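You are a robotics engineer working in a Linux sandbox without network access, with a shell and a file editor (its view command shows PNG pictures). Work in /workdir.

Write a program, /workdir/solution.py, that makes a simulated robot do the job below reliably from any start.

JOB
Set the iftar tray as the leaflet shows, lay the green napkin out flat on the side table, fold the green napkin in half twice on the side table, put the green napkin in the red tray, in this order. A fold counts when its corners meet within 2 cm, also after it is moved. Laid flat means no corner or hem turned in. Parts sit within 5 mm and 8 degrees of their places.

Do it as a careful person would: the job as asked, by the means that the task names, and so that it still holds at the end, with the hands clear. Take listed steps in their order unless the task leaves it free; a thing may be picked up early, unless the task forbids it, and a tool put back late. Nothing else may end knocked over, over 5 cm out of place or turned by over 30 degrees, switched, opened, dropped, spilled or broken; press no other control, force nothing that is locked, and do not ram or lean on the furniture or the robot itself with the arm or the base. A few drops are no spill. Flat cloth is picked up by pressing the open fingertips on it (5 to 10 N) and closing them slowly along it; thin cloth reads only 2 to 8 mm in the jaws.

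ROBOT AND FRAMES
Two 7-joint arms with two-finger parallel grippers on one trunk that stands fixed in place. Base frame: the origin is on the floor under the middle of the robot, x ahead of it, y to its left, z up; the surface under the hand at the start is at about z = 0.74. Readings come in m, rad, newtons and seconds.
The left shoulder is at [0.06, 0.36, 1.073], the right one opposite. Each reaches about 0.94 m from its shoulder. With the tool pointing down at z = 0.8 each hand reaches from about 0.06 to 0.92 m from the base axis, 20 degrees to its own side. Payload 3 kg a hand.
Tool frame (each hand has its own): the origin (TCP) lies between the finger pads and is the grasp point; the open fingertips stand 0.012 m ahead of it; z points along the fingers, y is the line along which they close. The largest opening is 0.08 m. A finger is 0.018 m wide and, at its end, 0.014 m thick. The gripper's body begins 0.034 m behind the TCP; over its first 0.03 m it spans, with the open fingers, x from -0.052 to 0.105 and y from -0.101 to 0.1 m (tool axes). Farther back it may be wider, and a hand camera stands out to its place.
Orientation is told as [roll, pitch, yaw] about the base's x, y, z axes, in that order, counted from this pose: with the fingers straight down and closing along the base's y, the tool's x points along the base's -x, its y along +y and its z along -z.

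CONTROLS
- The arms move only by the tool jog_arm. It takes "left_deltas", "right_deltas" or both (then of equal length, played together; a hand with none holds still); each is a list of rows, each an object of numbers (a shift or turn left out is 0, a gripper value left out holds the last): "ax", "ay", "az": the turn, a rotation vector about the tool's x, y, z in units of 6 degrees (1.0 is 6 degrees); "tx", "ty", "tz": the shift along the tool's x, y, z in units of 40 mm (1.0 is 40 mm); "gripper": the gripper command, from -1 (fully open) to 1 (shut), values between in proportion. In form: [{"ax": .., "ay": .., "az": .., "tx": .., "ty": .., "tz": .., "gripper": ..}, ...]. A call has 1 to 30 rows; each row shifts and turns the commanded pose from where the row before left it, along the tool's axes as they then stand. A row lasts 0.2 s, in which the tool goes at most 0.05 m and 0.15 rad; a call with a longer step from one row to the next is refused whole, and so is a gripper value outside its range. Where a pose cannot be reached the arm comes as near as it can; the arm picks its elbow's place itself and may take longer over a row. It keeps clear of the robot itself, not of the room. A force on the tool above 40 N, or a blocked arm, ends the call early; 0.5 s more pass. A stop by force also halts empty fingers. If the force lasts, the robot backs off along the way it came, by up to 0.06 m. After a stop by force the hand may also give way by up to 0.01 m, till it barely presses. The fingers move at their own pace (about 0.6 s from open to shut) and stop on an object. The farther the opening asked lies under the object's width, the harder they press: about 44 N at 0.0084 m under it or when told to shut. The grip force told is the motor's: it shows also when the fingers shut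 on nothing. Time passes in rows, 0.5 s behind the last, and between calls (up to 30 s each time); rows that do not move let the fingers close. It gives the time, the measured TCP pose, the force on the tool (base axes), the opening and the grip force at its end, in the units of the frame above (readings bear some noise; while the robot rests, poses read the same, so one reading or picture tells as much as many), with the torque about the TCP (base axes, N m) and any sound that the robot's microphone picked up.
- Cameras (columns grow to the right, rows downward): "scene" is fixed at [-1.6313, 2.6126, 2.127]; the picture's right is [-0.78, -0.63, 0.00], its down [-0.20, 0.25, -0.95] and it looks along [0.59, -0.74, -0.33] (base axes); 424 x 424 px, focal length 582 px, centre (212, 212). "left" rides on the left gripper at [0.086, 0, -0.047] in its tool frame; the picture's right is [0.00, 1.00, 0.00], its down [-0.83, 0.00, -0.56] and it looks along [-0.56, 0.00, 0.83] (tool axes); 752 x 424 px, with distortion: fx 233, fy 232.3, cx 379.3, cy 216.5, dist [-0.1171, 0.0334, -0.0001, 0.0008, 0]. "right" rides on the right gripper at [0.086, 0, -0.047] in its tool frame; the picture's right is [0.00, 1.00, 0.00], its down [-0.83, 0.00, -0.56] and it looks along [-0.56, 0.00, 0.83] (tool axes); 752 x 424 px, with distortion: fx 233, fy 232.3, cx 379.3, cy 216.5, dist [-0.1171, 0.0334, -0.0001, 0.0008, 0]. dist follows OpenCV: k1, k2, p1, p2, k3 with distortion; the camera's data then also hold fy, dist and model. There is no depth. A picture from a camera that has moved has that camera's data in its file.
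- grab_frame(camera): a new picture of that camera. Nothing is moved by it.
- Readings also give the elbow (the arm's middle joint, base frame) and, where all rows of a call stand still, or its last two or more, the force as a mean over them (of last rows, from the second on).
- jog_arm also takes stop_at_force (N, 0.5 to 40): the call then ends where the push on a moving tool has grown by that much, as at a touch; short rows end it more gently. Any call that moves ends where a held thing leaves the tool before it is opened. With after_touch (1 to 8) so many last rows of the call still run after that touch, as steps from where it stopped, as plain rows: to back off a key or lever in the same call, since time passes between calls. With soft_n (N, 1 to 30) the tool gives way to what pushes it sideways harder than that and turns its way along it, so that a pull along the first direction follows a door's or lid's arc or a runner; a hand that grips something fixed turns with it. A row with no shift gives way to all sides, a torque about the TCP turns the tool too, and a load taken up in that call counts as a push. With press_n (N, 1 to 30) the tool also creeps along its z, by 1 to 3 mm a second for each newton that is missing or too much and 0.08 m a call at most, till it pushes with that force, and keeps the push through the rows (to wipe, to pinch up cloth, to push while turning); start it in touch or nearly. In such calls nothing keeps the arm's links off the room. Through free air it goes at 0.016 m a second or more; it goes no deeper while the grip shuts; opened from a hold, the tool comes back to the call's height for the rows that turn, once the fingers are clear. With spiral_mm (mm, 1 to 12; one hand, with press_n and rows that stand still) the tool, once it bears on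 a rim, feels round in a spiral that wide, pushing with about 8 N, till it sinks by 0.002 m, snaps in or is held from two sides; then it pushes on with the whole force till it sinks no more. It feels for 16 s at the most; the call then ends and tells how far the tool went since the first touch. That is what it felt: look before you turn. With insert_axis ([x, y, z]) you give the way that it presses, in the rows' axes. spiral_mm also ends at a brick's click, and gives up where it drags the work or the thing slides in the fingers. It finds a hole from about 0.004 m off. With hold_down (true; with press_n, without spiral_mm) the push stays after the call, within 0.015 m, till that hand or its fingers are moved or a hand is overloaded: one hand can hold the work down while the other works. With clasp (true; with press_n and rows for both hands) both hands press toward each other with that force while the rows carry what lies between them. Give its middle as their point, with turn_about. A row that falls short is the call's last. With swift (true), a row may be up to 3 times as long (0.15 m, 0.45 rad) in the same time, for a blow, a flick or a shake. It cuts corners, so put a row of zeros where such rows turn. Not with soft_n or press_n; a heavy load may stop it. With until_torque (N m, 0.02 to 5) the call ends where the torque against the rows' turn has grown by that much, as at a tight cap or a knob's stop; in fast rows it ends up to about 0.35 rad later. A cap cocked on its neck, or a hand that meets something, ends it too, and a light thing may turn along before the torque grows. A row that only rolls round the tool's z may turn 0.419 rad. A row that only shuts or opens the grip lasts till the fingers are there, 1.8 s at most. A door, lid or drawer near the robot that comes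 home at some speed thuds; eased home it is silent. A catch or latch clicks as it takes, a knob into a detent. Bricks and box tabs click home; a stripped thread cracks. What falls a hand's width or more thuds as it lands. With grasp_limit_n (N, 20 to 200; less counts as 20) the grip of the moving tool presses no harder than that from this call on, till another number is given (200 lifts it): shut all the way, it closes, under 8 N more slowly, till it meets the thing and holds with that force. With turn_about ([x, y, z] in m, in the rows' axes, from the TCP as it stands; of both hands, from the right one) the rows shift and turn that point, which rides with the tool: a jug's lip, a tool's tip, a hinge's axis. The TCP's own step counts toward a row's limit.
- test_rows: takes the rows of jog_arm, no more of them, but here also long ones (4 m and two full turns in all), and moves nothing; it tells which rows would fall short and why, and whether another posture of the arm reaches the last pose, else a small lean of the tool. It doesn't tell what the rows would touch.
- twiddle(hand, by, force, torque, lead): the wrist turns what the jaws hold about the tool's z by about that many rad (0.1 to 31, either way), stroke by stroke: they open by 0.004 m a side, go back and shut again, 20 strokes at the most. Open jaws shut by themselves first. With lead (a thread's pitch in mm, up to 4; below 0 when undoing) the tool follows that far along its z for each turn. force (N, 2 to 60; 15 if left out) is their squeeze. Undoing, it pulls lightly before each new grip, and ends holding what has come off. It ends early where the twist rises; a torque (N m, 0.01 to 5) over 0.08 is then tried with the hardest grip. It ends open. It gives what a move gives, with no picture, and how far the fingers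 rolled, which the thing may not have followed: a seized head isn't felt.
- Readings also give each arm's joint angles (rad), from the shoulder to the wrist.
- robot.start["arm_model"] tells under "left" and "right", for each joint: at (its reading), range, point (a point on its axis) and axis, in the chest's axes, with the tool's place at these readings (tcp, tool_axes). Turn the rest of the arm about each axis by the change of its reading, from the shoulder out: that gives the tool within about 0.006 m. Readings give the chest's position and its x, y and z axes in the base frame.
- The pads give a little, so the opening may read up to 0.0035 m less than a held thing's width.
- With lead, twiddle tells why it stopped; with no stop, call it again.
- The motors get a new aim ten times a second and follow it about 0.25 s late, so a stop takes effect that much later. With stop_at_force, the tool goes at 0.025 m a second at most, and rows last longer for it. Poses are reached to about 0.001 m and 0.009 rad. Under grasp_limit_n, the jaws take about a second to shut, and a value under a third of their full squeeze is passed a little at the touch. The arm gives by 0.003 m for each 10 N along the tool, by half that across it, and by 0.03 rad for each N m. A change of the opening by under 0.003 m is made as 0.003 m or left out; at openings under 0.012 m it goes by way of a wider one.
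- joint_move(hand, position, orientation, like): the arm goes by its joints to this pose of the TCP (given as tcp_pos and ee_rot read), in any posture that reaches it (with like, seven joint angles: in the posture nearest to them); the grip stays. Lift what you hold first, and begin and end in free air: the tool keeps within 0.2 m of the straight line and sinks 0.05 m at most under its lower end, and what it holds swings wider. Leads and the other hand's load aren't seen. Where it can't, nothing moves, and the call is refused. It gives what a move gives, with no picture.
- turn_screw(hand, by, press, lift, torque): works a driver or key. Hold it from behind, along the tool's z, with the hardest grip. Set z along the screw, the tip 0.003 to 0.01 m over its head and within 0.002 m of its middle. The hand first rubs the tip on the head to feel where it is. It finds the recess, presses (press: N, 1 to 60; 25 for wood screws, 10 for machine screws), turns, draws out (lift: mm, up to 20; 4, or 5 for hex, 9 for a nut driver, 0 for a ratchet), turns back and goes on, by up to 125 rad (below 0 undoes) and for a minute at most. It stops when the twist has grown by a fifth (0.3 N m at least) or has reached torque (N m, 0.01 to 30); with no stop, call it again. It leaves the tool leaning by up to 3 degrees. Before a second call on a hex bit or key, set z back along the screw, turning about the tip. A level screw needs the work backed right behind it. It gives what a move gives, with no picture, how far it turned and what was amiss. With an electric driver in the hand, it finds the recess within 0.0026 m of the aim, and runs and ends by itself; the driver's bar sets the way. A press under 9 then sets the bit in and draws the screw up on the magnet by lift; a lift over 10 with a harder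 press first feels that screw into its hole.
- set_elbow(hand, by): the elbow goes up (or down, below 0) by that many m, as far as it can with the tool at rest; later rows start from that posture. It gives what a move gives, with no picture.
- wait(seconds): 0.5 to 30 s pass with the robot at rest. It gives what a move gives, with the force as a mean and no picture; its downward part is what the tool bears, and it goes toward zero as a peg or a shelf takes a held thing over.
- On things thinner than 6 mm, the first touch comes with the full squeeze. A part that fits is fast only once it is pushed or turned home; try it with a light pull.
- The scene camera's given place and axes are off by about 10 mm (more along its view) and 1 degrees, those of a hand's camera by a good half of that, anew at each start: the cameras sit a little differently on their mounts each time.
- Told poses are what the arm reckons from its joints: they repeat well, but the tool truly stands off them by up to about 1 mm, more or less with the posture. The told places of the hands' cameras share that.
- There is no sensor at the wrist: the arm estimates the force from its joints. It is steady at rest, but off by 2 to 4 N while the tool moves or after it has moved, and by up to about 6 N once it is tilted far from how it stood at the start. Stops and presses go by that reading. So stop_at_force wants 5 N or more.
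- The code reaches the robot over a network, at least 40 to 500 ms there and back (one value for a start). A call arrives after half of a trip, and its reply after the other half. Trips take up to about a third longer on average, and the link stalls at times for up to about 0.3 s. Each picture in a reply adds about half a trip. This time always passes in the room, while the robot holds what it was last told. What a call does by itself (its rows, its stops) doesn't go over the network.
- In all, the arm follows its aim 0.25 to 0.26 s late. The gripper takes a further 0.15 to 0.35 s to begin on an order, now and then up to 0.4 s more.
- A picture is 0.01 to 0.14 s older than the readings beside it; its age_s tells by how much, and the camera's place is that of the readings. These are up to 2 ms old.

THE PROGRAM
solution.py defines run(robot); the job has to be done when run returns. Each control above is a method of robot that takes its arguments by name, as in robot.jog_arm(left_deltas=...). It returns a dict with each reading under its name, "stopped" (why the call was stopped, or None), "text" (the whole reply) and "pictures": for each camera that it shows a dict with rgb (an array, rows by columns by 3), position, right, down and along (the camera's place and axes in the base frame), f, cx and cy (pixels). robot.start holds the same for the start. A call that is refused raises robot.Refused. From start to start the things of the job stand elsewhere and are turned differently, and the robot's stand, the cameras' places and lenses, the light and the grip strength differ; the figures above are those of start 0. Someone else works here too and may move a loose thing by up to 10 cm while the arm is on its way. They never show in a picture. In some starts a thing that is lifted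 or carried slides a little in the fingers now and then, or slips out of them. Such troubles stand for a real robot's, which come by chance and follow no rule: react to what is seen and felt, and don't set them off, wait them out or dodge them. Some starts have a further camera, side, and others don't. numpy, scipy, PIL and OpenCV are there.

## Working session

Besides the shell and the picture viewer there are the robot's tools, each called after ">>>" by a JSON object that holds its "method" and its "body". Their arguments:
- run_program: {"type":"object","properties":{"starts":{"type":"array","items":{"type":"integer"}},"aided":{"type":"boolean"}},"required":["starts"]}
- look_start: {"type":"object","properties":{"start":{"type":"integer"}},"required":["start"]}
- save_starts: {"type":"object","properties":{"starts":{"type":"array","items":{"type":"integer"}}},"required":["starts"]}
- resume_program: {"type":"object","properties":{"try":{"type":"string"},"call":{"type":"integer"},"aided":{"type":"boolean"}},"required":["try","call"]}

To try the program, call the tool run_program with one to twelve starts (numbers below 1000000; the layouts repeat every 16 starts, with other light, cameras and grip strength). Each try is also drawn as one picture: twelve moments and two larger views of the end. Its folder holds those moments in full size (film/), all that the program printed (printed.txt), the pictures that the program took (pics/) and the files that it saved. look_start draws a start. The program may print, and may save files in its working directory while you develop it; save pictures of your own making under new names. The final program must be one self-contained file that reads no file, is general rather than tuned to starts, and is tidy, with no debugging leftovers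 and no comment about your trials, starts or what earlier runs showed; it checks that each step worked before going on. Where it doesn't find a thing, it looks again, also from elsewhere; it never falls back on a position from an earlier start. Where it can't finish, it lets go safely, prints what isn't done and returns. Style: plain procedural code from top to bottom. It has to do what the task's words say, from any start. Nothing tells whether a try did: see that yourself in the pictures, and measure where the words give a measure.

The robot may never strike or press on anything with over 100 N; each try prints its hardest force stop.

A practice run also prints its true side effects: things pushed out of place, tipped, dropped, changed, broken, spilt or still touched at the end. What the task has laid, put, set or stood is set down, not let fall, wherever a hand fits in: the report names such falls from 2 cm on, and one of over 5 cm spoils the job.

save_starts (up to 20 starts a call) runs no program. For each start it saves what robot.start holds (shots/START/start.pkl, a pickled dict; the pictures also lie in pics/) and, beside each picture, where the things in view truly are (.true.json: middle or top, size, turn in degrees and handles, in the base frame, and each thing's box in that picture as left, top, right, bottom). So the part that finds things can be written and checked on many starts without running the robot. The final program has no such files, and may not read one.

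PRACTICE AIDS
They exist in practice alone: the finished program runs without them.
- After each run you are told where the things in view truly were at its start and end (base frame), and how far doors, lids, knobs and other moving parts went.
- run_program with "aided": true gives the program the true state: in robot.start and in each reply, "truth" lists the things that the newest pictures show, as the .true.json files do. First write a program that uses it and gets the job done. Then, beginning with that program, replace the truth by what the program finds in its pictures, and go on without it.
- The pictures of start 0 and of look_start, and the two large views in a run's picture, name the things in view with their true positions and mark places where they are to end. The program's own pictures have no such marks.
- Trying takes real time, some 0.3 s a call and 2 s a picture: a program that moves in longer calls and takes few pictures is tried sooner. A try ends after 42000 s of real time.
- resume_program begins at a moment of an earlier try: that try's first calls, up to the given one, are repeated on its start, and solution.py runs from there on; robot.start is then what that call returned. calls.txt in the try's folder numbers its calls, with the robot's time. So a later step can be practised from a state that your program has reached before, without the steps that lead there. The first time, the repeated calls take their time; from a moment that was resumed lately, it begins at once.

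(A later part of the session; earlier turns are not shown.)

```bash
cd /workdir; cat src/a_motion.py src/d_room.py
```

```text
import itertools

import cv2
import numpy as np
from scipy import ndimage
from scipy.optimize import least_squares
from scipy.spatial.transform import Rotation

HANDS = ("left", "right")
UP = np.array([0.0, 0.0, 1.0])
TOOL_DOWN = np.diag([-1.0, 1.0, -1.0])
TIP = 0.012           # fingertips ahead of the TCP
MAX_GAP = 0.08
TABLE_Z = 0.74
TABLE_WIDTH = 1.23
ROW_KEYS = ("tx", "ty", "tz", "ax", "ay", "az")

# The steps of the job.
SET = "set the tray as the leaflet shows"
LAY = "lay the napkin out flat"
FOLD = "fold the napkin in half twice"
PUT = "put the napkin in the tray"

# What the program knows: the robot, its last readings, and all that it has measured.
S = {}


def require(condition, trouble):
    """Break off the step in hand unless the condition holds."""
    if not condition:
        raise RuntimeError(trouble)


def attempt(action, *arguments, **options):
    """Carry out an action and tell whether it got to its end."""
    try:
        action(*arguments, **options)
    except (RuntimeError, S["robot"].Refused) as trouble:
        print(f"{action.__name__} broke off: {trouble}.")
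        return False
    return True


# ---------------------------------------------------------------- geometry

def unit(v):
    return np.asarray(v, float) / max(np.linalg.norm(v), 1e-12)


def wrap(angle, period=360.0):
    return (angle + period / 2) % period - period / 2


def heading(v):
    return np.degrees(np.arctan2(v[1], v[0]))


def direction(degrees):
    return np.array([np.cos(np.radians(degrees)), np.sin(np.radians(degrees))])


def left_of(way):
    return np.array([-way[1], way[0]])


def at(xy, z):
    return np.array([xy[0], xy[1], z], float)


def turn(axis, degrees):
    return Rotation.from_rotvec(unit(axis) * np.radians(degrees)).as_matrix()


def attitude(yaw, pitch=0.0, roll=0.0):
    """Tool axes. At yaw 0 the camera looks along +x; a positive pitch lifts it."""
    return Rotation.from_euler("xyz", [roll, pitch, yaw], degrees=True).as_matrix() @ TOOL_DOWN


# ---------------------------------------------------------------- moving

def other(hand):
    return "left" if hand == "right" else "right"


def pose(hand):
    reading = S["reading"]
    axes = Rotation.from_euler("xyz", reading[hand + "_ee_rot"]).as_matrix() @ TOOL_DOWN
    return np.array(reading[hand + "_tcp_pos"]), axes


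def gap(hand):
    return S["reading"][hand + "_finger_gap"]


def force(hand):
    return np.array(S["reading"][hand + "_wrist_force"])


def grip_value(opening):
    return float(np.clip(1 - 2 * opening / MAX_GAP, -1, 1))


def jog(rows, **options):
    S["reading"] = S["robot"].jog_arm(**{hand + "_deltas": r for hand, r in rows.items()}, **options)
    return S["reading"]["stopped"]


def angles_of(hand, axes):
    """The tool's yaw, counted within the span of this hand's wrist, and its lean about the base's x and y."""
    hinge = np.cross(-UP, axes[:, 2])
    lean = unit(hinge) * np.degrees(np.arctan2(np.linalg.norm(hinge), -axes[2, 2]))
    yaw = heading(Rotation.from_rotvec(-lean, degrees=True).apply(-axes[:, 0]))
    middle = np.interp(np.linalg.norm(lean), [45, 90], [70, 15]) * (1 if hand == "right" else -1)
    return np.array([middle + wrap(yaw - middle), lean[0], lean[1]])


def axes_of(angles):
    return Rotation.from_rotvec([angles[1], angles[2], 0], degrees=True).as_matrix() @ attitude(angles[0])


def row_between(a, b):
    shift = a[1].T @ (b[0] - a[0]) / 0.04
    twist = Rotation.from_matrix(a[1].T @ b[1]).as_rotvec(degrees=True) / 6
    return dict(zip(ROW_KEYS, map(float, (*shift, *twist))))


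def rows_along(paths, step, swing=7.5):
    """Rows that lead each hand through its poses, the hands keeping pace."""
    last = {hand: pose(hand) for hand in paths}
    rows = {hand: [] for hand in paths}
    for goals in zip(*paths.values()):
        legs = {hand: (last[hand][0], np.asarray(goal[0]) - last[hand][0], angles_of(hand, last[hand][1]),
                       angles_of(hand, goal[1]) - angles_of(hand, last[hand][1]))
                for hand, goal in zip(paths, goals)}
        count = max(max(np.linalg.norm(leg[1]) / step, (abs(leg[3][0]) + np.hypot(*leg[3][1:])) / swing) for leg in legs.values())
        count = max(1, int(np.ceil(count)))
        for hand, (place, shift, angles, change) in legs.items():
            for part in np.arange(1, count + 1) / count:
                here = place + part * shift, axes_of(angles + part * change)
                rows[hand].append(row_between(last[hand], here))
                last[hand] = here
    return rows


def over_table(place, axes):
    """Whether fingertips, hand, camera and wrist all stay over the table in this pose, or beside it."""
    hand = np.array([[0, 0, TIP - 0.002], [0.105, 0, -0.034], [-0.052, 0, -0.034], [0, 0.102, -0.034], [0, -0.102, -0.034]])
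    points = place + np.vstack([hand @ axes.T, -0.21 * axes[:, 2] - 0.11 * UP])
    return ((points[:, 2] > TABLE_Z) | (points[:, 1] > S["table"][1] - 0.002)).all()


def arm_at(hand, joints):
    """The TCP and the tool's axes at these joint angles, and a point on each joint's axis with that axis."""
    model = S["robot"].start["arm_model"][hand]
    place, turned, points, axes = np.array(S["reading"]["chest position"]), np.eye(3), [], []
    for point, axis, angle in zip(model["point"], model["axis"], np.degrees(joints - model["at"])):
        points.append(place + turned @ point)
        axes.append(turned @ axis)
        turned = turned @ turn(axis, angle)
        place = points[-1] - turned @ point
    return place + turned @ model["tcp"], turned @ np.transpose(model["tool_axes"]), np.array(points), np.array(axes)


def elbow_keeps_off_wall(rows):
    """Foresee the right elbow: the arm turns its joints as little as it can, but may swing anywhere when one is at its end or races."""
    joints, track = np.array(S["reading"]["right_joint angles"]), []
    low, high = np.transpose(S["robot"].start["arm_model"]["right"]["range"])
    low, high = np.minimum(low + 0.01, joints - 0.005), np.maximum(high - 0.01, joints + 0.005)
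    for row in np.repeat([[row[key] / 2 for key in ROW_KEYS] for row in rows], 2, 0):
        tcp, tool, points, axes = arm_at("right", joints)
        effect = np.vstack([np.cross(axes, tcp - points).T, axes.T])
        change = np.linalg.pinv(effect, 0.005) @ np.r_[tool @ row[:3] * 0.04, tool @ np.radians(6 * row[3:])]
        joints = joints + change
        calm = ((low < joints) & (joints < high) & (np.abs(change) < 0.25)).all()
        track.append(points[3, 1] - 0.02 if calm else points[1, 1] - np.linalg.norm(points[3] - points[1]))
    return min(track) > min(S["wall"] + 0.08, S["reading"]["right_elbow"][1] - 0.025)


def feasible(paths):
    """Whether the arms reach all of these paths, the hands staying over the table and the right elbow off the wall."""
    if not all(over_table(*goal) for path in paths.values() for goal in path):
        return False
    if "right" in paths and not elbow_keeps_off_wall(rows_along(paths, 0.045)["right"]):
        return False
    for coarseness in itertools.count(1):
        rows = rows_along(paths, 0.045 * coarseness, 7.5 * coarseness)
        if len(next(iter(rows.values()))) <= 30:
            return "every row is in reach" in S["robot"].test_rows(**{hand + "_deltas": r for hand, r in rows.items()})["text"]


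def follow(paths, step=0.045, opening=None, **options):
    """Lead each hand through the poses in paths[hand], and check that it got to the last."""
    rows = rows_along(paths, step)
    count = len(next(iter(rows.values())))
    require(feasible(paths), "a pose is out of reach")
    if opening is not None:
        for r in rows.values():
            r[0]["gripper"] = grip_value(opening)
    for first in range(0, count, 30):
        stopped = jog({hand: r[first:first + 30] for hand, r in rows.items()}, **options)
        require(not stopped, f"a move was stopped ({stopped})")
    require(all(np.linalg.norm(pose(hand)[0] - path[-1][0]) < 0.012 for hand, path in paths.items()), "a move fell short")


def by_hand(steps):
    """The paths that a list of steps makes, each step with a pose for every hand that moves."""
    return {hand: [poses[hand] for poses in steps] for hand in steps[0]}


def move(hand, place, axes=None, **options):
    follow({hand: [(np.asarray(place, float), pose(hand)[1] if axes is None else axes)]}, **options)


def set_fingers(hand, opening, **options):
    jog({hand: [{"gripper": grip_value(opening)}]}, **options)
    return gap(hand)


# ---------------------------------------------------------------- the leaflet, and room for the hands

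LEAFLET_LEAN = np.radians(28)
# The red patches in the leaflet's lower row of panels: across the sheet, and up along it.
LEAFLET_PATCHES = ([(0.116, 0.019), (0.187, 0.019), (0.187, 0.122), (0.116, 0.122)],
                   [(0.028, 0.112), (0.096, 0.104), (0.073, 0.035), (0.006, 0.045)],
                   [(-0.198, 0.014), (-0.078, 0.014), (-0.078, 0.06), (-0.19, 0.06)],
                   [(-0.078, 0.014), (0.0, 0.014), (0.0, 0.03), (-0.078, 0.03)])
SHOULDER = {"left": np.array([0.06, 0.36, 1.073]), "right": np.array([0.06, -0.36, 1.073])}
FOLDED_ARM = 0.225     # the wrist comes no nearer to the shoulder


def on_leaflet(frame, grid):
    """Base points of sheet points (up, across); the frame lies in the middle of the sheet's foot."""
    xy = placed(frame, np.stack([grid[..., 1], grid[..., 0] * np.sin(LEAFLET_LEAN)], -1))
    return np.concatenate([xy, TABLE_Z + grid[..., :1] * np.cos(LEAFLET_LEAN)], -1)


def find_leaflet(view):
    """The leaflet's frame and how well it matches the view (1 at best)."""
    cell = 0.005
    model = np.zeros((27, 85), np.float32)
    for patch in LEAFLET_PATCHES:
        cv2.fillPoly(model, [np.round((np.array(patch) + [0.21, 0]) / cell).astype(np.int32)], 1)
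    rgb = cv2.blur(view["rgb"], (3, 3)).astype(np.float32)
    red = np.where(clear_pixels(view), is_red(rgb) & (rgb[..., 0] > 1.3 * rgb[..., 1]), 0.4).astype(np.float32)
    grid = plan_grid([0, -0.65], [0.134, 0.65], cell)
    best, best_match = None, -1.0
    for x in np.arange(0.52, 0.96, 0.008):
        for yaw in np.arange(-123.0, -56.0, 3.0):
            frame = np.array([x, view["position"][1], yaw])
            match = cv2.matchTemplate(sample(red, project(view, on_leaflet(frame, grid))), model, cv2.TM_CCOEFF_NORMED)[0]
            if match.max() > best_match:
                best, best_match = np.r_[placed(frame, [grid[0, match.argmax() + 42, 1], 0]), yaw], match.max()
    return best, best_match


def note_leaflet(frame):
    sheet = on_leaflet(frame, plan_grid([0, -0.215], [0.305, 0.216], 0.01)).reshape(-1, 3)
    stand = raised(placed(frame, plan_grid([-0.215, 0], [0.216, 0.2], 0.01).reshape(-1, 2)), TABLE_Z + 0.003)
    S["leaflet"] = frame
    S["obstacles"]["leaflet"] = np.vstack([sheet, stand])


def note_tray(frame):
    cells = plan_grid(-TRAY_HALF, TRAY_HALF + 0.001, 0.005).reshape(-1, 2)
    rim = cells[(np.abs(cells) > TRAY_HALF - 0.006).any(1)]
    S["tray"] = frame
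    S["obstacles"]["tray"] = raised(placed(frame, rim), TABLE_Z + 0.016)


def hand_boxes(opening):
    """The hand as boxes (low corner, high corner) in its tool frame; the fingers come first."""
    half = opening / 2
    return np.array([[[-0.009, half, -0.01], [0.009, half + 0.014, TIP]],
                     [[-0.009, -half - 0.014, -0.01], [0.009, -half, TIP]],
                     [[-0.011, half + 0.003, -0.034], [0.011, half + 0.026, -0.01]],
                     [[-0.011, -half - 0.026, -0.034], [0.011, -half - 0.003, -0.01]],
                     [[-0.026, -0.103, -0.11], [0.026, 0.103, -0.034]],
                     [[-0.052, -0.02, -0.11], [-0.026, 0.02, -0.034]],
                     [[0.026, -0.025, -0.1], [0.106, 0.025, -0.034]],
                     [[-0.055, -0.06, -0.3], [0.06, 0.06, -0.09]]])


def clearance(place, axes, opening=MAX_GAP, ignore=()):
    """The least distance of the hand in this pose from the known things, the wall and, fingers aside, the table."""
    boxes = hand_boxes(opening)
    body = place + np.vstack([box_corners(*box.T) for box in boxes[4:]]) @ axes.T
    least = min(0.1, body[:, 2].min() - TABLE_Z, body[:, 1].min() - S["wall"])
    if S["held"] and "held" not in ignore:
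        load = points_of(S["held"])
        boxes = np.concatenate([boxes, [[load.min(0), load.max(0)]]])
    for name, points in S["obstacles"].items():
        near = points[np.abs(points - place).max(1) < 0.33]
        if name not in ignore and len(near):
            local = ((near - place) @ axes)[:, None]
            outside = np.maximum(boxes[:, 0] - local, local - boxes[:, 1])
            least = min(least, (np.linalg.norm(np.maximum(outside, 0), axis=2) + np.minimum(outside.max(2), 0)).min())
    return least


def wrist_of(hand, place, axes):
    """The wrist's place from the shoulder in this pose, and its twist and its bend in degrees, with the elbow upright."""
    arm = place - 0.207 * axes[:, 2] - SHOULDER[hand]
    ahead = unit(at(arm, 0))
    outward = unit(ahead - axes[:, 2] * (ahead @ axes[:, 2]))
    wrist = arm - 0.088 * outward
    twist = heading([-outward @ axes[:, 0], -outward @ axes[:, 1]]) - (45 if hand == "right" else -45)
    slant = np.degrees(np.arccos(min((wrist @ wrist + 0.0476) / (0.786 * np.linalg.norm(wrist)), 1))) + 12
    return wrist, wrap(twist), heading([wrist @ ahead, wrist[2]]) - slant - heading([axes[:, 2] @ ahead, axes[2, 2]])


def reach_margin(hand, place, axes):
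    """How far the pose lies inside the arm's reach, in metres; below 0 it is out of reach."""
    wrist, twist, _ = wrist_of(hand, place, axes)
    return min(0.705 - np.linalg.norm(wrist), np.linalg.norm(wrist) - FOLDED_ARM, (148 - abs(twist)) * 0.003)


def in_reach(hand, place, axes):
    """The pose at place, leaned toward or away from the shoulder as little as the arm needs."""
    place = np.asarray(place, float)
    hinge = np.cross(place - SHOULDER[hand], UP)
    leaned = (turn(hinge, lean) @ axes for lean in sorted(range(-45, 46, 3), key=abs))
    return place, next((a for a in leaned if reach_margin(hand, place, a) > 0), axes)


def viewing_pose(target, yaw, pitch, distance):
    """The pose in which the camera sees target from that distance, well clear of the fingers."""
    axes = attitude(yaw, pitch)
    sight = axes @ np.array([-np.sin(np.radians(42)), 0, np.cos(np.radians(42))])
    return target - distance * sight - axes @ CAMERA_PLACE, axes


def way_is_clear(hand, start, goal, opening):
    """Whether the straight way keeps off all things, and far enough from the shoulder."""
    first, last = angles_of(hand, start[1]), angles_of(hand, goal[1])
    count = int(max(np.linalg.norm(goal[0] - start[0]) / 0.02, np.abs(last - first).sum() / 10)) + 2
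    between = ((start[0] + part * (goal[0] - start[0]), axes_of(first + part * (last - first))) for part in np.linspace(0, 1, count)[1:-1])
    return all(np.linalg.norm(wrist_of(hand, *p)[0]) > FOLDED_ARM - 0.002 and clearance(*p, opening) > 0.012 for p in between)


def route(hand, goal, lowest=0.0, opening=MAX_GAP):
    """Poses that lead to goal: up as far as is needed, across (round the leaflet, the shoulder or the glass), and down."""
    start = pose(hand)
    outward = SHOULDER[hand][:2] + 0.42 * direction(bearing(hand, (start[0] + goal[0]) / 2))
    for z in np.arange(max(lowest, min(start[0][2], goal[0][2])), 1.06, 0.02):
        first, last = [(at(p, max(z, p[2])), axes) for p, axes in (start, goal)]
        detours = [[], [(at(outward, z), goal[1])], [(p - [0.08 * (p[0] > 0.45), 0, 0], axes) for p, axes in (first, last)]]
        if S["held"]:
            detours.append([(at(placed(S["tray"], FREE_END), z), goal[1])])
        for detour in detours:
            way = [first, *detour, last]
            if all(way_is_clear(hand, a, b, opening) for a, b in zip(way, way[1:])):
                return way + [goal]
    return [(at(p, max(1.06, p[2])), axes) for p, axes in (start, goal)] + [goal]


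def look_at(hand, target, yaw, pitch=25.0, distance=0.24):
    """A view of target from about the asked side, or None if the hand finds no room for it."""
    straighten(hand)
    for more_yaw in (0, 20, -20, 45, -45):
        for more_pitch, farther in ((0, 0), (0, 0.04), (-15, 0.02), (-15, 0.07), (-30, 0.05), (-30, 0.12), (-40, 0.16)):
            goal = viewing_pose(target, yaw + more_yaw, max(pitch + more_pitch, -20), distance + farther)
            if reach_margin(hand, *goal) > 0 and clearance(*goal) > 0.025:
                path = {hand: route(hand, goal)}
                if feasible(path):
                    follow(path, opening=MAX_GAP)
                    return look(hand)
    return None


def bearing(hand, xy):
    return heading(np.asarray(xy)[:2] - SHOULDER[hand][:2])


def swing_to(hand, place, axes):
    """Go to a pose in free air by the joints, ending with the elbow upright."""
    swing, twist = np.radians([bearing(hand, place - 0.2 * axes[:, 2]), angles_of(hand, axes)[0]]) * (1 if hand == "left" else -1)
    S["reading"] = S["robot"].joint_move(
        hand=hand, position=place.tolist(), orientation=Rotation.from_matrix(axes @ TOOL_DOWN).as_euler("xyz").tolist(),
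        like=[-swing, 0.0, 0.0, 2.2, 0.0, 1.0, twist - swing])
    require(not S["reading"]["stopped"], "a move by the joints was stopped")


def straighten(hand):
    """Stand the elbow of an empty hand upright again if it has drifted, so that it keeps off the wall and the other arm."""
    joints, (place, axes) = S["reading"][hand + "_joint angles"], pose(hand)
    if abs(joints[2]) > (0.5 if place[2] > 0.95 else 0.8) or abs(joints[4]) > 1.5 or S["reading"][hand + "_elbow"][1] < S["wall"] + 0.14:
        if place[2] > 0.95 or attempt(move, hand, *in_reach(hand, at(place, 0.96), axes)):
            attempt(swing_to, hand, *pose(hand))
        else:
            S["reading"] = S["robot"].set_elbow(hand=hand, by=0.1)


def travel(hand, goal, lowest=0.0, opening=MAX_GAP):
    """Take the empty hand to goal."""
    straighten(hand)
    follow({hand: route(hand, goal, lowest, opening)}, opening=opening)


def park(hand):
    """Take the empty hand out of the other's way."""
    y, yaw = (0.62, -45) if hand == "left" else (min(-0.38, S["tray"][1] - 0.36), 30)
    goal = np.array([0.42, y, 1.05]), attitude(yaw)
    if np.linalg.norm(pose(hand)[0] - goal[0]) > 0.02:
        place, axes = pose(hand)
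        for z in (0.98, 0.93, 0.88):
            if place[2] > z - 0.01 or attempt(move, hand, *in_reach(hand, at(place, z), axes)):
                break
        if not attempt(travel, hand, goal, 1.0):
            require(pose(hand)[0][2] > 0.86, f"the {hand} arm is stuck")
            swing_to(hand, *goal)
    straighten(hand)


def calibrate(hand, earlier):
    """Look at the two rings from several sides and fit the camera's mount to these and the earlier views. Gives the views."""
    side = 1 if hand == "right" else -1
    for more in (0, 25, -15):
        target = at(placed(S["tray"], (BOWL_RING + GLASS_RING) / 2), TRAY_Z)
        views = list(filter(None, [look_at(hand, target, bearing(hand, target) + side * (yaw + more), pitch, distance)
                                   for yaw, pitch, distance in ((-50, 28, 0.25), (0, -5, 0.3), (55, 30, 0.34), (115, 20, 0.25))]))
        for used in (earlier + views, views):
            frame = fit_mounts(used, S["tray"]) if views else None
            if frame is not None:
                note_tray(frame)
                return views
        find_tray(hand)
    raise RuntimeError(f"the {hand} camera could not be measured")


def find_tray(hand):
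    """Find the empty tray from above, looking from further places if need be."""
    y = S["tray"][1] if "tray" in S else pose(hand)[0][1] + 0.05
    for x, aside in ((0.5, 0.0), (0.58, 0.1), (0.45, -0.1), (0.5, 0.2)):
        attempt(follow, {hand: route(hand, in_reach(hand, [x, y + aside, 1.05], attitude(0, 20)), 1.0)})
        frame = tray_from_rings(look(hand))
        if frame is not None:
            note_tray(frame)
            return True
    return False


def locate_leaflet(hand):
    for aside in (0.0, 0.12, -0.12):
        move(hand, [0.53, S["tray"][1] + aside, 1.05], attitude(0, -12))
        frame, match = find_leaflet(look(hand))
        if match > 0.55:
            note_leaflet(frame)
            return True
    return False


def edge_on_line(view, inside, way, length):
    """How far from a place inside it the table top ends along way, or None: its tint is greener than all beyond it."""
    grid = placed(np.r_[inside, heading(way)], plan_grid([0, -0.06], [length, 0.06], 0.001))
    rgb, valid = plan_of(view, grid, TABLE_Z)
    seen = valid.sum(1) > 20
    if seen.sum() < 100:
        return None
    colours = np.ma.median(np.ma.array(np.log(rgb + 10), mask=~np.dstack([valid] * 3)), 1)
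    colours = np.column_stack([np.interp(np.arange(len(seen)), np.flatnonzero(seen), channel) for channel in colours[seen].T])
    slope = np.linalg.norm(ndimage.gaussian_filter1d(colours, 1.5, axis=0, order=1), axis=1)
    fading = -ndimage.gaussian_filter1d(colours[:, 1] - colours[:, 0], 5, order=1)
    edge = np.argmax(np.minimum(slope, 0.03) * np.minimum(fading, 0.003) * np.linspace(1, 0.5, len(seen)))
    edge = max(edge - 4, 0) + slope[max(edge - 4, 0):edge + 5].argmax()
    return 0.001 * edge if fading[edge] > 0.001 else None


def measure_table():
    """Find the table's left and front edges. The wall stands at its right end."""
    for x, aside in ((0.45, 0.48), (0.5, 0.4), (0.42, 0.55)):
        y = S["tray"][1] + aside
        travel("left", (np.array([x, y, 1.05]), attitude(0, 20)))
        view = look("left")
        left = edge_on_line(view, [x, y - 0.1], direction(90), 0.35)
        front = left and edge_on_line(view, [x, y - 0.18 + left], direction(180), 0.3)
        if front:
            S["table"], S["wall"] = (x - front, y - 0.1 + left), y - 0.1 + left - TABLE_WIDTH
            return True
    return False
```

```bash
cd /workdir; cat src/f_setting.py
```

```text
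# ---------------------------------------------------------------- setting the tray with the right hand

LEAFLET_ORDER = ("coaster", "glass", "cover", "bowl", "date", "date", "date")
STANDS_ON = {"glass": "coaster", "cover": "glass", "date": "bowl"}
DATE_PLACES = (0.0, 0.02, -0.02)      # side by side in the bowl, toward the glass
DATE_IN_HAND = np.array([0.0, 0.0, 0.0085])
YAWS = range(0, 360, 15)
# Circles that make up each part: how far along its axis, and their radius.
PROFILE = {"coaster": ((0, 0.03), (-0.016, 0.027)),
           "glass": np.linspace((0, 0.029), (-0.088, 0.024), 9),
           "cover": ((-0.009, 0.025), (0, 0.031), (0.005, 0.018), (0.024, 0.007)),
           "bowl": ((0, 0.042), (0, 0.039), (-0.004, 0.038), (-0.008, 0.0365), (-0.025, 0.034)),
           "date": ((-0.017, 0.004), (-0.009, 0.008), (0, 0.009), (0.009, 0.008), (0.017, 0.004))}
# For each way of gripping: the opening to come with, and the least and the most that the jaws read on the part.
JAWS = {"coaster": (0.08, 0.05, 0.064), "glass": (0.08, 0.054, 0.062), "cover": (0.044, 0.009, 0.02), "bowl": (0.026, 0.0012, 0.008),
        "date": (0.05, 0.029, 0.038), "date across": (0.046, 0.012, 0.038), "glass across": (0.076, 0.045, 0.062)}


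def points_of(part):
    ring = circle(72) @ crosswise(part["axis"], np.array([0.6, 0.5, 0.62]))
    return np.vstack([part["centre"] + along * part["axis"] + radius * ring for along, radius in PROFILE[part["kind"]]])


def note_parts(*more):
    S["obstacles"]["parts"] = np.vstack([np.zeros((0, 3))] + [points_of(part) for part in (*S["loose"], *S["set"], *more)])


def look_closer(part, views=()):
    """The part as two close views show it near the pose it was last known in, or None if it is not there."""
    views, middle = list(views), middle_of(part)
    for more in (50, -20, 100):
        if len(views) < 2:
            views += filter(None, [look_at("right", middle, bearing("right", middle) + more, 30, 0.2)])
    require(views, f"there is no room to look at the {part['kind']}")
    if part["kind"] == "date" and surface_z(middle) != TRAY_Z:
        part = best_of(views, "date", *resting_poses("date", middle[:2]))
    part = measured(views, part)
    return part if is_there(part) and part["match"] > 0.19 else None


def survey(spots, kinds):
    """Look down on these spots (x, y and the way to look) for the board and for the parts of these kinds that are not yet set."""
    views = list(filter(None, [look_at("right", at(spot, BOARD_Z), spot[2], 30, 0.28) for spot in spots]))
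    require(views, "there is no room to look for the parts")
    board = None if "board" in S else find_board(views)
    if board is not None:
        S["board"] = board
        S["obstacles"]["board"] = raised(placed(board, plan_grid(-BOARD_HALF, BOARD_HALF + 0.001, 0.005).reshape(-1, 2)), BOARD_Z - 0.003)
    S["loose"] = [part for part in S["loose"] if part["kind"] not in kinds]
    for kind in kinds:
        missing = LEAFLET_ORDER[len(S["set"]):].count(kind)
        if missing:
            found = find_parts(views, kind, S["loose"] + S["set"], 3 if kind == "glass" else missing)
            sure = (look_closer(part) if kind == "glass" and part["match"] < 0.32 else part for part in found)
            S["loose"] += itertools.islice(filter(None, sure), missing)
            note_parts()


def loose_parts(kind):
    """The parts of this kind that lie about, looked for where the last one was lost and then from ever new places."""
    if "lost at" in S:
        xy = S.pop("lost at")
        survey([np.r_[xy, bearing("right", xy) + more] for more in (-20, 40, 100)], [kind])
    for spots in (((-0.15, -0.24, 80), (0.02, -0.34, 80), (0.17, -0.3, 80)),
                  ((0.12, -0.12, 70), (0.0, 0.0, 60), (-0.1, -0.16, 60)),
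                  ((-0.1, -0.38, 20), (0.05, -0.22, 0), (0.2, -0.42, 10))):
        if all(part["kind"] != kind for part in S["loose"]):
            survey(np.array(spots) + at(S["tray"], 0), ("cover", "bowl", "coaster", "date", "glass"))
    found = [part for part in S["loose"] if part["kind"] == kind]
    require(found, f"no {kind} is to be seen")
    return found


def tipped(axis, slope):
    """The least turn that gives this axis that slope in degrees."""
    return turn(np.cross(axis, UP), slope - np.degrees(np.arcsin(np.clip(axis[2], -1, 1))))


def grips_of(part, how, pitch=0.0):
    """Poses in which the hand may grip the part in this way, each with how much less it is liked."""
    centre, axis = part["centre"], part["axis"]
    along = heading(axis)
    if how == "glass across":
        return [((middle_of(part) + slide * axis + 0.005 * UP, attitude(along + more, lean, roll)), abs(lean) + abs(roll) + 1000 * abs(slide))
                for more, lean, roll, slide in itertools.product((0, 180), (0, -15, 15), (0, -15, 15), (0, -0.015, 0.015, -0.028, 0.028))]
    if how == "date across":
        turns = [(attitude(along + more, lean), abs(wrap(more, 180)) + 2 * abs(lean)) for more in YAWS for lean in (0, -24, 24, -38, 38)]
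        return [((centre - rise * axes[:, 2] + slide * axes[:, 0], axes), askew / 3 + 3000 * (abs(slide) + rise))
                for axes, askew in turns for rise in (0.0075, 0.01) for slide in (0, -0.005, 0.005)]
    if how == "date":
        leans = [(pitch + facets * DATE_FACET + off, 2 * abs(off)) for facets in (-1, 0, 1) for off in (0, -8, 8)]
        turns = [(attitude(along + more, lean), abs(lean) + dislike) for more in (90, -90) for lean, dislike in leans if abs(lean) < 46]
        return [((centre - axes @ DATE_IN_HAND, axes), dislike) for axes, dislike in turns if tilt_of(part) < 12]
    if on_its_side(part):
        return [((centre - 0.016 * axis, attitude(along, lean)), 55 - lean) for lean in (55, 48)]
    level = tipped(axis, 90).T
    if how == "bowl":
        walls = [(level @ attitude(yaw), side, lean) for yaw in YAWS for side in (1, -1) for lean in (16, 6)]
        return [((centre + side * 0.04 * axes[:, 1], turn(axes[:, 0], side * lean) @ axes), 32 - 2 * lean) for axes, side, lean in walls]
    rise = {"coaster": 0.0, "glass": -0.012, "cover": 0.022}[how]
    return [((centre + (rise + shallow) * axis, level @ attitude(yaw, lean)), abs(lean) + 3000 * shallow)
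            for yaw in YAWS for lean in (0, -14, 14) for shallow in (0.0, 0.004)]


def ease(goal, opening):
    """How much room hand and arm have in this pose, and how little the wrist is twisted. Below 0 there is no room."""
    wrist, twist, bend = wrist_of("right", *goal)
    tips = goal[0] + np.vstack([box_corners(*box.T) for box in hand_boxes(opening)[:2]]) @ goal[1].T
    room = min(clearance(*goal, opening, ("held",)) - 0.004, tips[:, 2].min() - TABLE_Z - 0.001,
               reach_margin("right", *goal) + 0.03, np.linalg.norm(wrist[:2]) - FOLDED_ARM, 0.001 * (bend + 22))
    return room if room < 0 else 0.05 + min(room, 0.012) + 0.1 * min(reach_margin("right", *goal), 0.03) - 0.012 * (twist / 120) ** 2


def backed(goal, distance):
    return goal[0] - distance * goal[1][:, 2], goal[1]


def lifted(goal, height):
    return goal[0] + height * UP, goal[1]


def ranked(grips, opening):
    """The poses among the grips that leave room, the easiest first."""
    eased = [(ease(goal, opening), dislike, goal) for goal, dislike in grips]
    return [goal for room, _, goal in sorted(eased, key=lambda e: 0.0004 * e[1] - e[0]) if room > 0]


def with_room_at_seat(part, grips):
    """Those of the grips round an upright part with which it can also be put on its seat, liked the more the easier that is."""
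    kind = part["kind"]
    there = grips_of(dict(part, centre=seat_of(kind), axis=UP), kind)
    rooms = np.reshape([ease(goal, JAWS[kind][0]) for goal, _ in there], (len(YAWS), -1)).max(0)
    return [(goal, dislike - 2500 * room) for (goal, dislike), room in zip(grips, itertools.cycle(rooms)) if room > 0]


def come_near(goals, near, opening):
    """Take the hand to the pose near the first of the goals that the arm reaches, and give that goal, or None."""
    for goal in goals[:10]:
        path = route("right", near(goal), 0.0, opening)
        if feasible({"right": path + [goal]}):
            follow({"right": path}, step=0.035 if S["held"] else 0.045, opening=None if S["held"] else opening)
            return goal
    return None


def most_like(goals, goal):
    require(goals, "the hand finds no room")
    return min(goals, key=lambda g: np.linalg.norm(g[0] - goal[0]) + 0.1 * np.linalg.norm(g[1] - goal[1]))


def in_hand():
    """The held part in the base frame, after a check that the jaws still read its width."""
    held, (place, axes) = S["held"], pose("right")
    require(JAWS[held["how"]][1] < gap("right") < JAWS[held["how"]][2], f"the {held['kind']} is not in the fingers")
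    return dict(held, centre=place + axes @ held["centre"], axis=axes @ held["axis"])


def note_held(part):
    place, axes = pose("right")
    S["held"] = dict(part, centre=(part["centre"] - place) @ axes, axis=part["axis"] @ axes)


def take(part, how, pitch=0.0):
    """Look at the part once more from just above it, grip it and lift it. Tells whether there was room for this grip."""
    kind, opening = part["kind"], JAWS[how][0]
    note_parts()
    grips = grips_of(part, how, pitch)
    goals = ranked(grips if kind == "date" or on_its_side(part) else with_room_at_seat(part, grips), opening)
    note_parts(part)
    straighten("right")
    goal = come_near(goals, lambda g: backed(g, 0.065 if kind == "glass" else 0.05), opening)
    if goal is None:
        return False
    view = look("right")
    require(is_there(measured([view], part)), f"the {kind} is no longer where it was seen")
    part = measured([view, view], part, part["views"])
    note_parts()
    goal = most_like([grip for grip, _ in grips_of(part, how, pitch) if ease(grip, opening) > -0.004], goal)
    follow({"right": [backed(goal, 0.04), goal]}, step=0.003 if kind == "date" else 0.005, stop_at_force=8)
    set_fingers("right", 0.0, grasp_limit_n=20 if kind == "date" else 25)
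    closing = pose("right")[1][:, 1] * (how != "bowl")
    note_held(dict(part, how=how, origin=goal, centre=part["centre"] - closing * ((part["centre"] - pose("right")[0]) @ closing)))
    in_hand()
    move("right", *lifted(goal, 0.035), step=0.015)
    return True


def ways_to_put(centre, slope):
    """Poses of the hand that bring the held part's own point to centre, its axis at that slope."""
    level = pose("right")[1] if S["held"]["kind"] == "date" else tipped(in_hand()["axis"], slope) @ pose("right")[1]
    return [(centre - axes @ S["held"]["centre"], axes) for axes in (turn(UP, yaw) @ level for yaw in YAWS)]


def set_down(goal, leeway=0.012):
    """Lower the held part to goal or till it touches, let it go and draw the hand back."""
    move("right", *lifted(goal, 0.022), step=0.015)
    kind = in_hand()["kind"]
    jog(rows_along({"right": [lifted(goal, height) for height in (0.004, 0.002, 0.001, 0.0)]}, 0.004), stop_at_force=7)
    in_hand()
    require(pose("right")[0][2] < goal[0][2] + leeway, f"the {kind} met something on its way down")
    set_fingers("right", min(gap("right") + (0.006 if kind == "date" else 0.016), MAX_GAP))
    S["held"] = None
    move("right", *backed(pose("right"), 0.055), step=0.015)


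def look_after(part):
    """The part as it is seen, from where the hand stands and from above, near the pose in which it was let go."""
    note_parts(part)
    S["lost at"] = middle_of(part)[:2]
    seen = look_closer(part, [look("right")])
    require(seen, f"the {part['kind']} is not where it was let go")
    return seen


def lay_ready(part, pitch):
    """Move a lying glass or a date, that cannot be gripped as its place needs, to a spot where it can."""
    kind = part["kind"]
    require(take(part, kind + " across"), f"the hand finds no room at the {kind}")
    if kind == "glass":
        middle, slope = at(placed(S["tray"], [0, -0.03]), TRAY_Z + GLASS_LYING), np.degrees(GLASS_SLOPE)
    else:
        spots = placed(S.get("board", S["tray"]), plan_grid([-0.1, -0.04], [0.101, 0.041], 0.02).reshape(-1, 2))
        spot = max(spots, key=lambda xy: min(np.linalg.norm(S["obstacles"]["parts"][:, :2] - xy, axis=1).min(), 0.09)
                   - 0.5 * abs(np.linalg.norm(xy - SHOULDER["right"][:2]) - 0.42) + 0.2 * np.linalg.norm(xy - seat_of("cover")[:2]))
        middle, slope = at(spot, surface_z(spot) + HEIGHT[kind] + 0.001 + 0.008 * abs(in_hand()["axis"][2])), 0

    def laid(axes):
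        axis = axes @ S["held"]["axis"]
        axis = tipped(axis, slope) @ axis
        return {"kind": kind, "axis": axis, "centre": middle + axis * (HEIGHT[kind] / 2 if kind == "glass" else 0)}

    goals = [(laid(axes)["centre"] - axes @ S["held"]["centre"], axes) for _, axes in ways_to_put(middle, slope)]
    after = [max(ease(grip, JAWS[kind][0]) - 0.0004 * dislike for grip, dislike in grips_of(laid(goal[1]), kind, pitch)) for goal in goals]
    opening = gap("right") + 0.016
    goal = come_near(ranked([(g, -2500 * room) for g, room in zip(goals, after) if room > 0], opening), lambda g: lifted(g, 0.035), opening)
    require(goal, f"the hand finds no room to lay the {kind} down")
    part = laid(goal[1])
    set_down(goal)
    S["loose"].append(look_after(part))


def seat_of(kind):
    """Where the next part of this kind belongs."""
    below = [part["centre"][:2] for part in S["set"] if part["kind"] == STANDS_ON.get(kind)]
    seat = at(below[0] if below else placed(S["tray"], BOWL_RING if kind == "bowl" else GLASS_RING), SEAT_Z[kind])
    if kind != "date":
        return seat
    free = [seat + at(along * direction(S["tray"][2]), 0) for along in DATE_PLACES]
    for date in S["set"][LEAFLET_ORDER.index(kind):]:
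        del free[np.linalg.norm(free - date["centre"], axis=1).argmin()]
    return free[0]


def over_bowl(offset):
    """Poses, as low as the fingers get, that hold a date over its place: they do not fit between it and the bowl's wall."""
    goals, seat = [], seat_of("date")
    for (more, pitch), roll in itertools.product(((0, 0), (0, -8), (0, -16), (180, 24), (180, 30), (180, 36)), (0, -7, 7)):
        axes = attitude(S["tray"][2] + more, pitch, roll)
        poses = ((seat + height * UP - axes @ offset, axes) for height in np.arange(0.009, 0.024, 0.0005))
        goals += itertools.islice((p for p in poses if clearance(*p, 0.041, ("held",)) > 0.0015), 1)
    goals = [goal for goal in goals if min(ease(lifted(goal, height), 0.04) for height in (0.012, 0.02, 0.03)) > 0]
    return sorted(goals, key=lambda goal: goal[0][2] + 0.1 * abs(goal[1][2, 1]) + 0.005 * (wrist_of("right", *goal)[1] / 110) ** 4)


def check_seat(view, kind):
    """Measure in this view what the part is to sit on. Tells whether that is still there."""
    if kind not in STANDS_ON:
        return kind == "bowl" or len(ring_pixels(view, seat_of(kind)[:2], 0.004)) > 20
    step = LEAFLET_ORDER.index(STANDS_ON[kind])
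    below = refine([view], dict(S["set"][step], axis=UP), (0.002, 0.002, 0), 0)
    if below["match"] < 0.17:
        del S["set"][step:]
        return False
    if np.linalg.norm(below["centre"] - S["set"][step]["centre"]) > 0.0025:
        S["set"][step] = below
        note_parts()
    return True


def ways_to_seat(kind):
    if kind == "date":
        return over_bowl(S["held"]["centre"])
    return ranked([(goal, 0) for goal in ways_to_put(seat_of(kind), 90)], min(gap("right") + 0.016, MAX_GAP))


def bring_to_seat(kind):
    """Carry the held part over its seat, look at both once more, and set it down."""
    for _ in range(3):
        goal = come_near(ways_to_seat(kind), lambda g: lifted(g, 0.045), gap("right"))
        require(goal, f"the hand finds no room at the seat of the {kind}")
        view = look("right")
        if kind != "date":
            note_held(refine([view], in_hand(), (0, 0, 0.002), 0))
        if check_seat(view, kind):
            set_down(most_like(ways_to_seat(kind), goal), 0.006 if kind == "glass" else 0.012)
            return
        require(kind == "coaster" and find_tray("right"), f"the seat of the {kind} is no longer where it was")
    raise RuntimeError("the tray does not keep still")


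def roll_aside(date, way):
    """Roll the first date, that has not stayed in the bowl's middle, on to the place at that side with the shut fingertips."""
    middle, axes = seat_of("date"), over_bowl(DATE_IN_HAND)[0][1]
    corners = box_corners([-0.009, 0.009], [0], [TIP]) @ axes.T
    edge = corners[(corners @ way).argmax()]
    start, end = [(at(xy - behind * way - edge, SEAT_Z["date"] - 0.002 - corners[:, 2].min()), axes)
                  for xy, behind in ((date["centre"], 0.015), (middle + DATE_PLACES[1] * way, 0.0115))]
    note_parts(date)
    require(come_near([start], lambda g: backed(g, 0.05), 0.0), "the hand finds no room over the bowl")
    follow({"right": [start, end]}, step=0.002, stop_at_force=6)
    move("right", *backed(end, 0.055), step=0.015)
    return look_after(dict(date, centre=middle + DATE_PLACES[1] * way))


def set_next_part():
    """Do what comes next for the leaflet's next part, and count it as set once it is seen in its place."""
    kind, pitch = LEAFLET_ORDER[len(S["set"])], 0.0
    if kind == "date":
        goals = over_bowl(DATE_IN_HAND)
        require(goals, "the hand finds no room over the bowl")
        pitch = wrap(np.degrees(np.arcsin(goals[0][1][2, 0])), DATE_FACET)
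    part = max(loose_parts(kind), key=lambda p: reach_margin("right", p["centre"], attitude(45)) + 5 * p["centre"][2])
    S["loose"] = [other_part for other_part in S["loose"] if other_part is not part]
    S["lost at"] = middle_of(part)[:2]
    if take(part, kind, pitch):
        bring_to_seat(kind)
        seat, row = seat_of(kind), at(direction(S["tray"][2]), 0)
        part = look_after({"kind": kind, "centre": seat, "axis": np.cross(UP, row) if kind == "date" else UP})
        off = at(part["centre"] - seat, 0)
        if len(S["set"]) == LEAFLET_ORDER.index("date") and abs(off @ row) > 0.004:
            part = roll_aside(part, np.sign(off @ row) * row)
        if np.linalg.norm(off) < 0.003 and tilt_of(part) < 7 or kind == "date":
            S["set"].append(dict(part, centre=at(part["centre"], seat[2])))
        else:
            S["loose"].append(part)
    else:
        require(kind == "date" or on_its_side(part), f"the hand finds no room at the {kind}")
        lay_ready(part, pitch)
    del S["lost at"]
    note_parts()


def put_back():
    """After a step on the tray broke off: set a part that is still held back where it was, and rise."""
    attempt(move, "right", *lifted(pose("right"), 0.04), step=0.007)
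    if S["held"] and gap("right") < 0.0012:
        S["lost at"] = pose("right")[0][:2]
    elif S["held"]:
        come_near([S["held"]["origin"]], lambda g: lifted(g, 0.035), gap("right"))
        jog(rows_along({"right": [(at(pose("right")[0], S["held"]["origin"][0][2]), pose("right")[1])]}, 0.005), stop_at_force=7)
        set_fingers("right", min(gap("right") + 0.016, MAX_GAP))
        attempt(move, "right", *backed(pose("right"), 0.055), step=0.015)
    S["held"] = None
    attempt(move, "right", *in_reach("right", at(pose("right")[0], max(pose("right")[0][2], 0.88)), pose("right")[1]))


def set_tray():
    """Set the parts in the leaflet's order. Tells whether all of them were set."""
    for _ in range(24):
        if len(S["set"]) < len(LEAFLET_ORDER) and not attempt(set_next_part):
            put_back()
    return len(S["set"]) == len(LEAFLET_ORDER)


def look_round():
    """Find tray, leaflet and table, and measure how both cameras sit on the hands."""
    move("left", [0.45, pose("left")[0][1] + 0.2, 1.07])
    require(find_tray("right"), "the tray is not to be seen")
    require(locate_leaflet("right"), "the leaflet is not to be seen")
    park("right")
    views = calibrate("left", [])
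    require(measure_table(), "the table's edges are not to be seen")
    park("left")
    calibrate("right", views)
```

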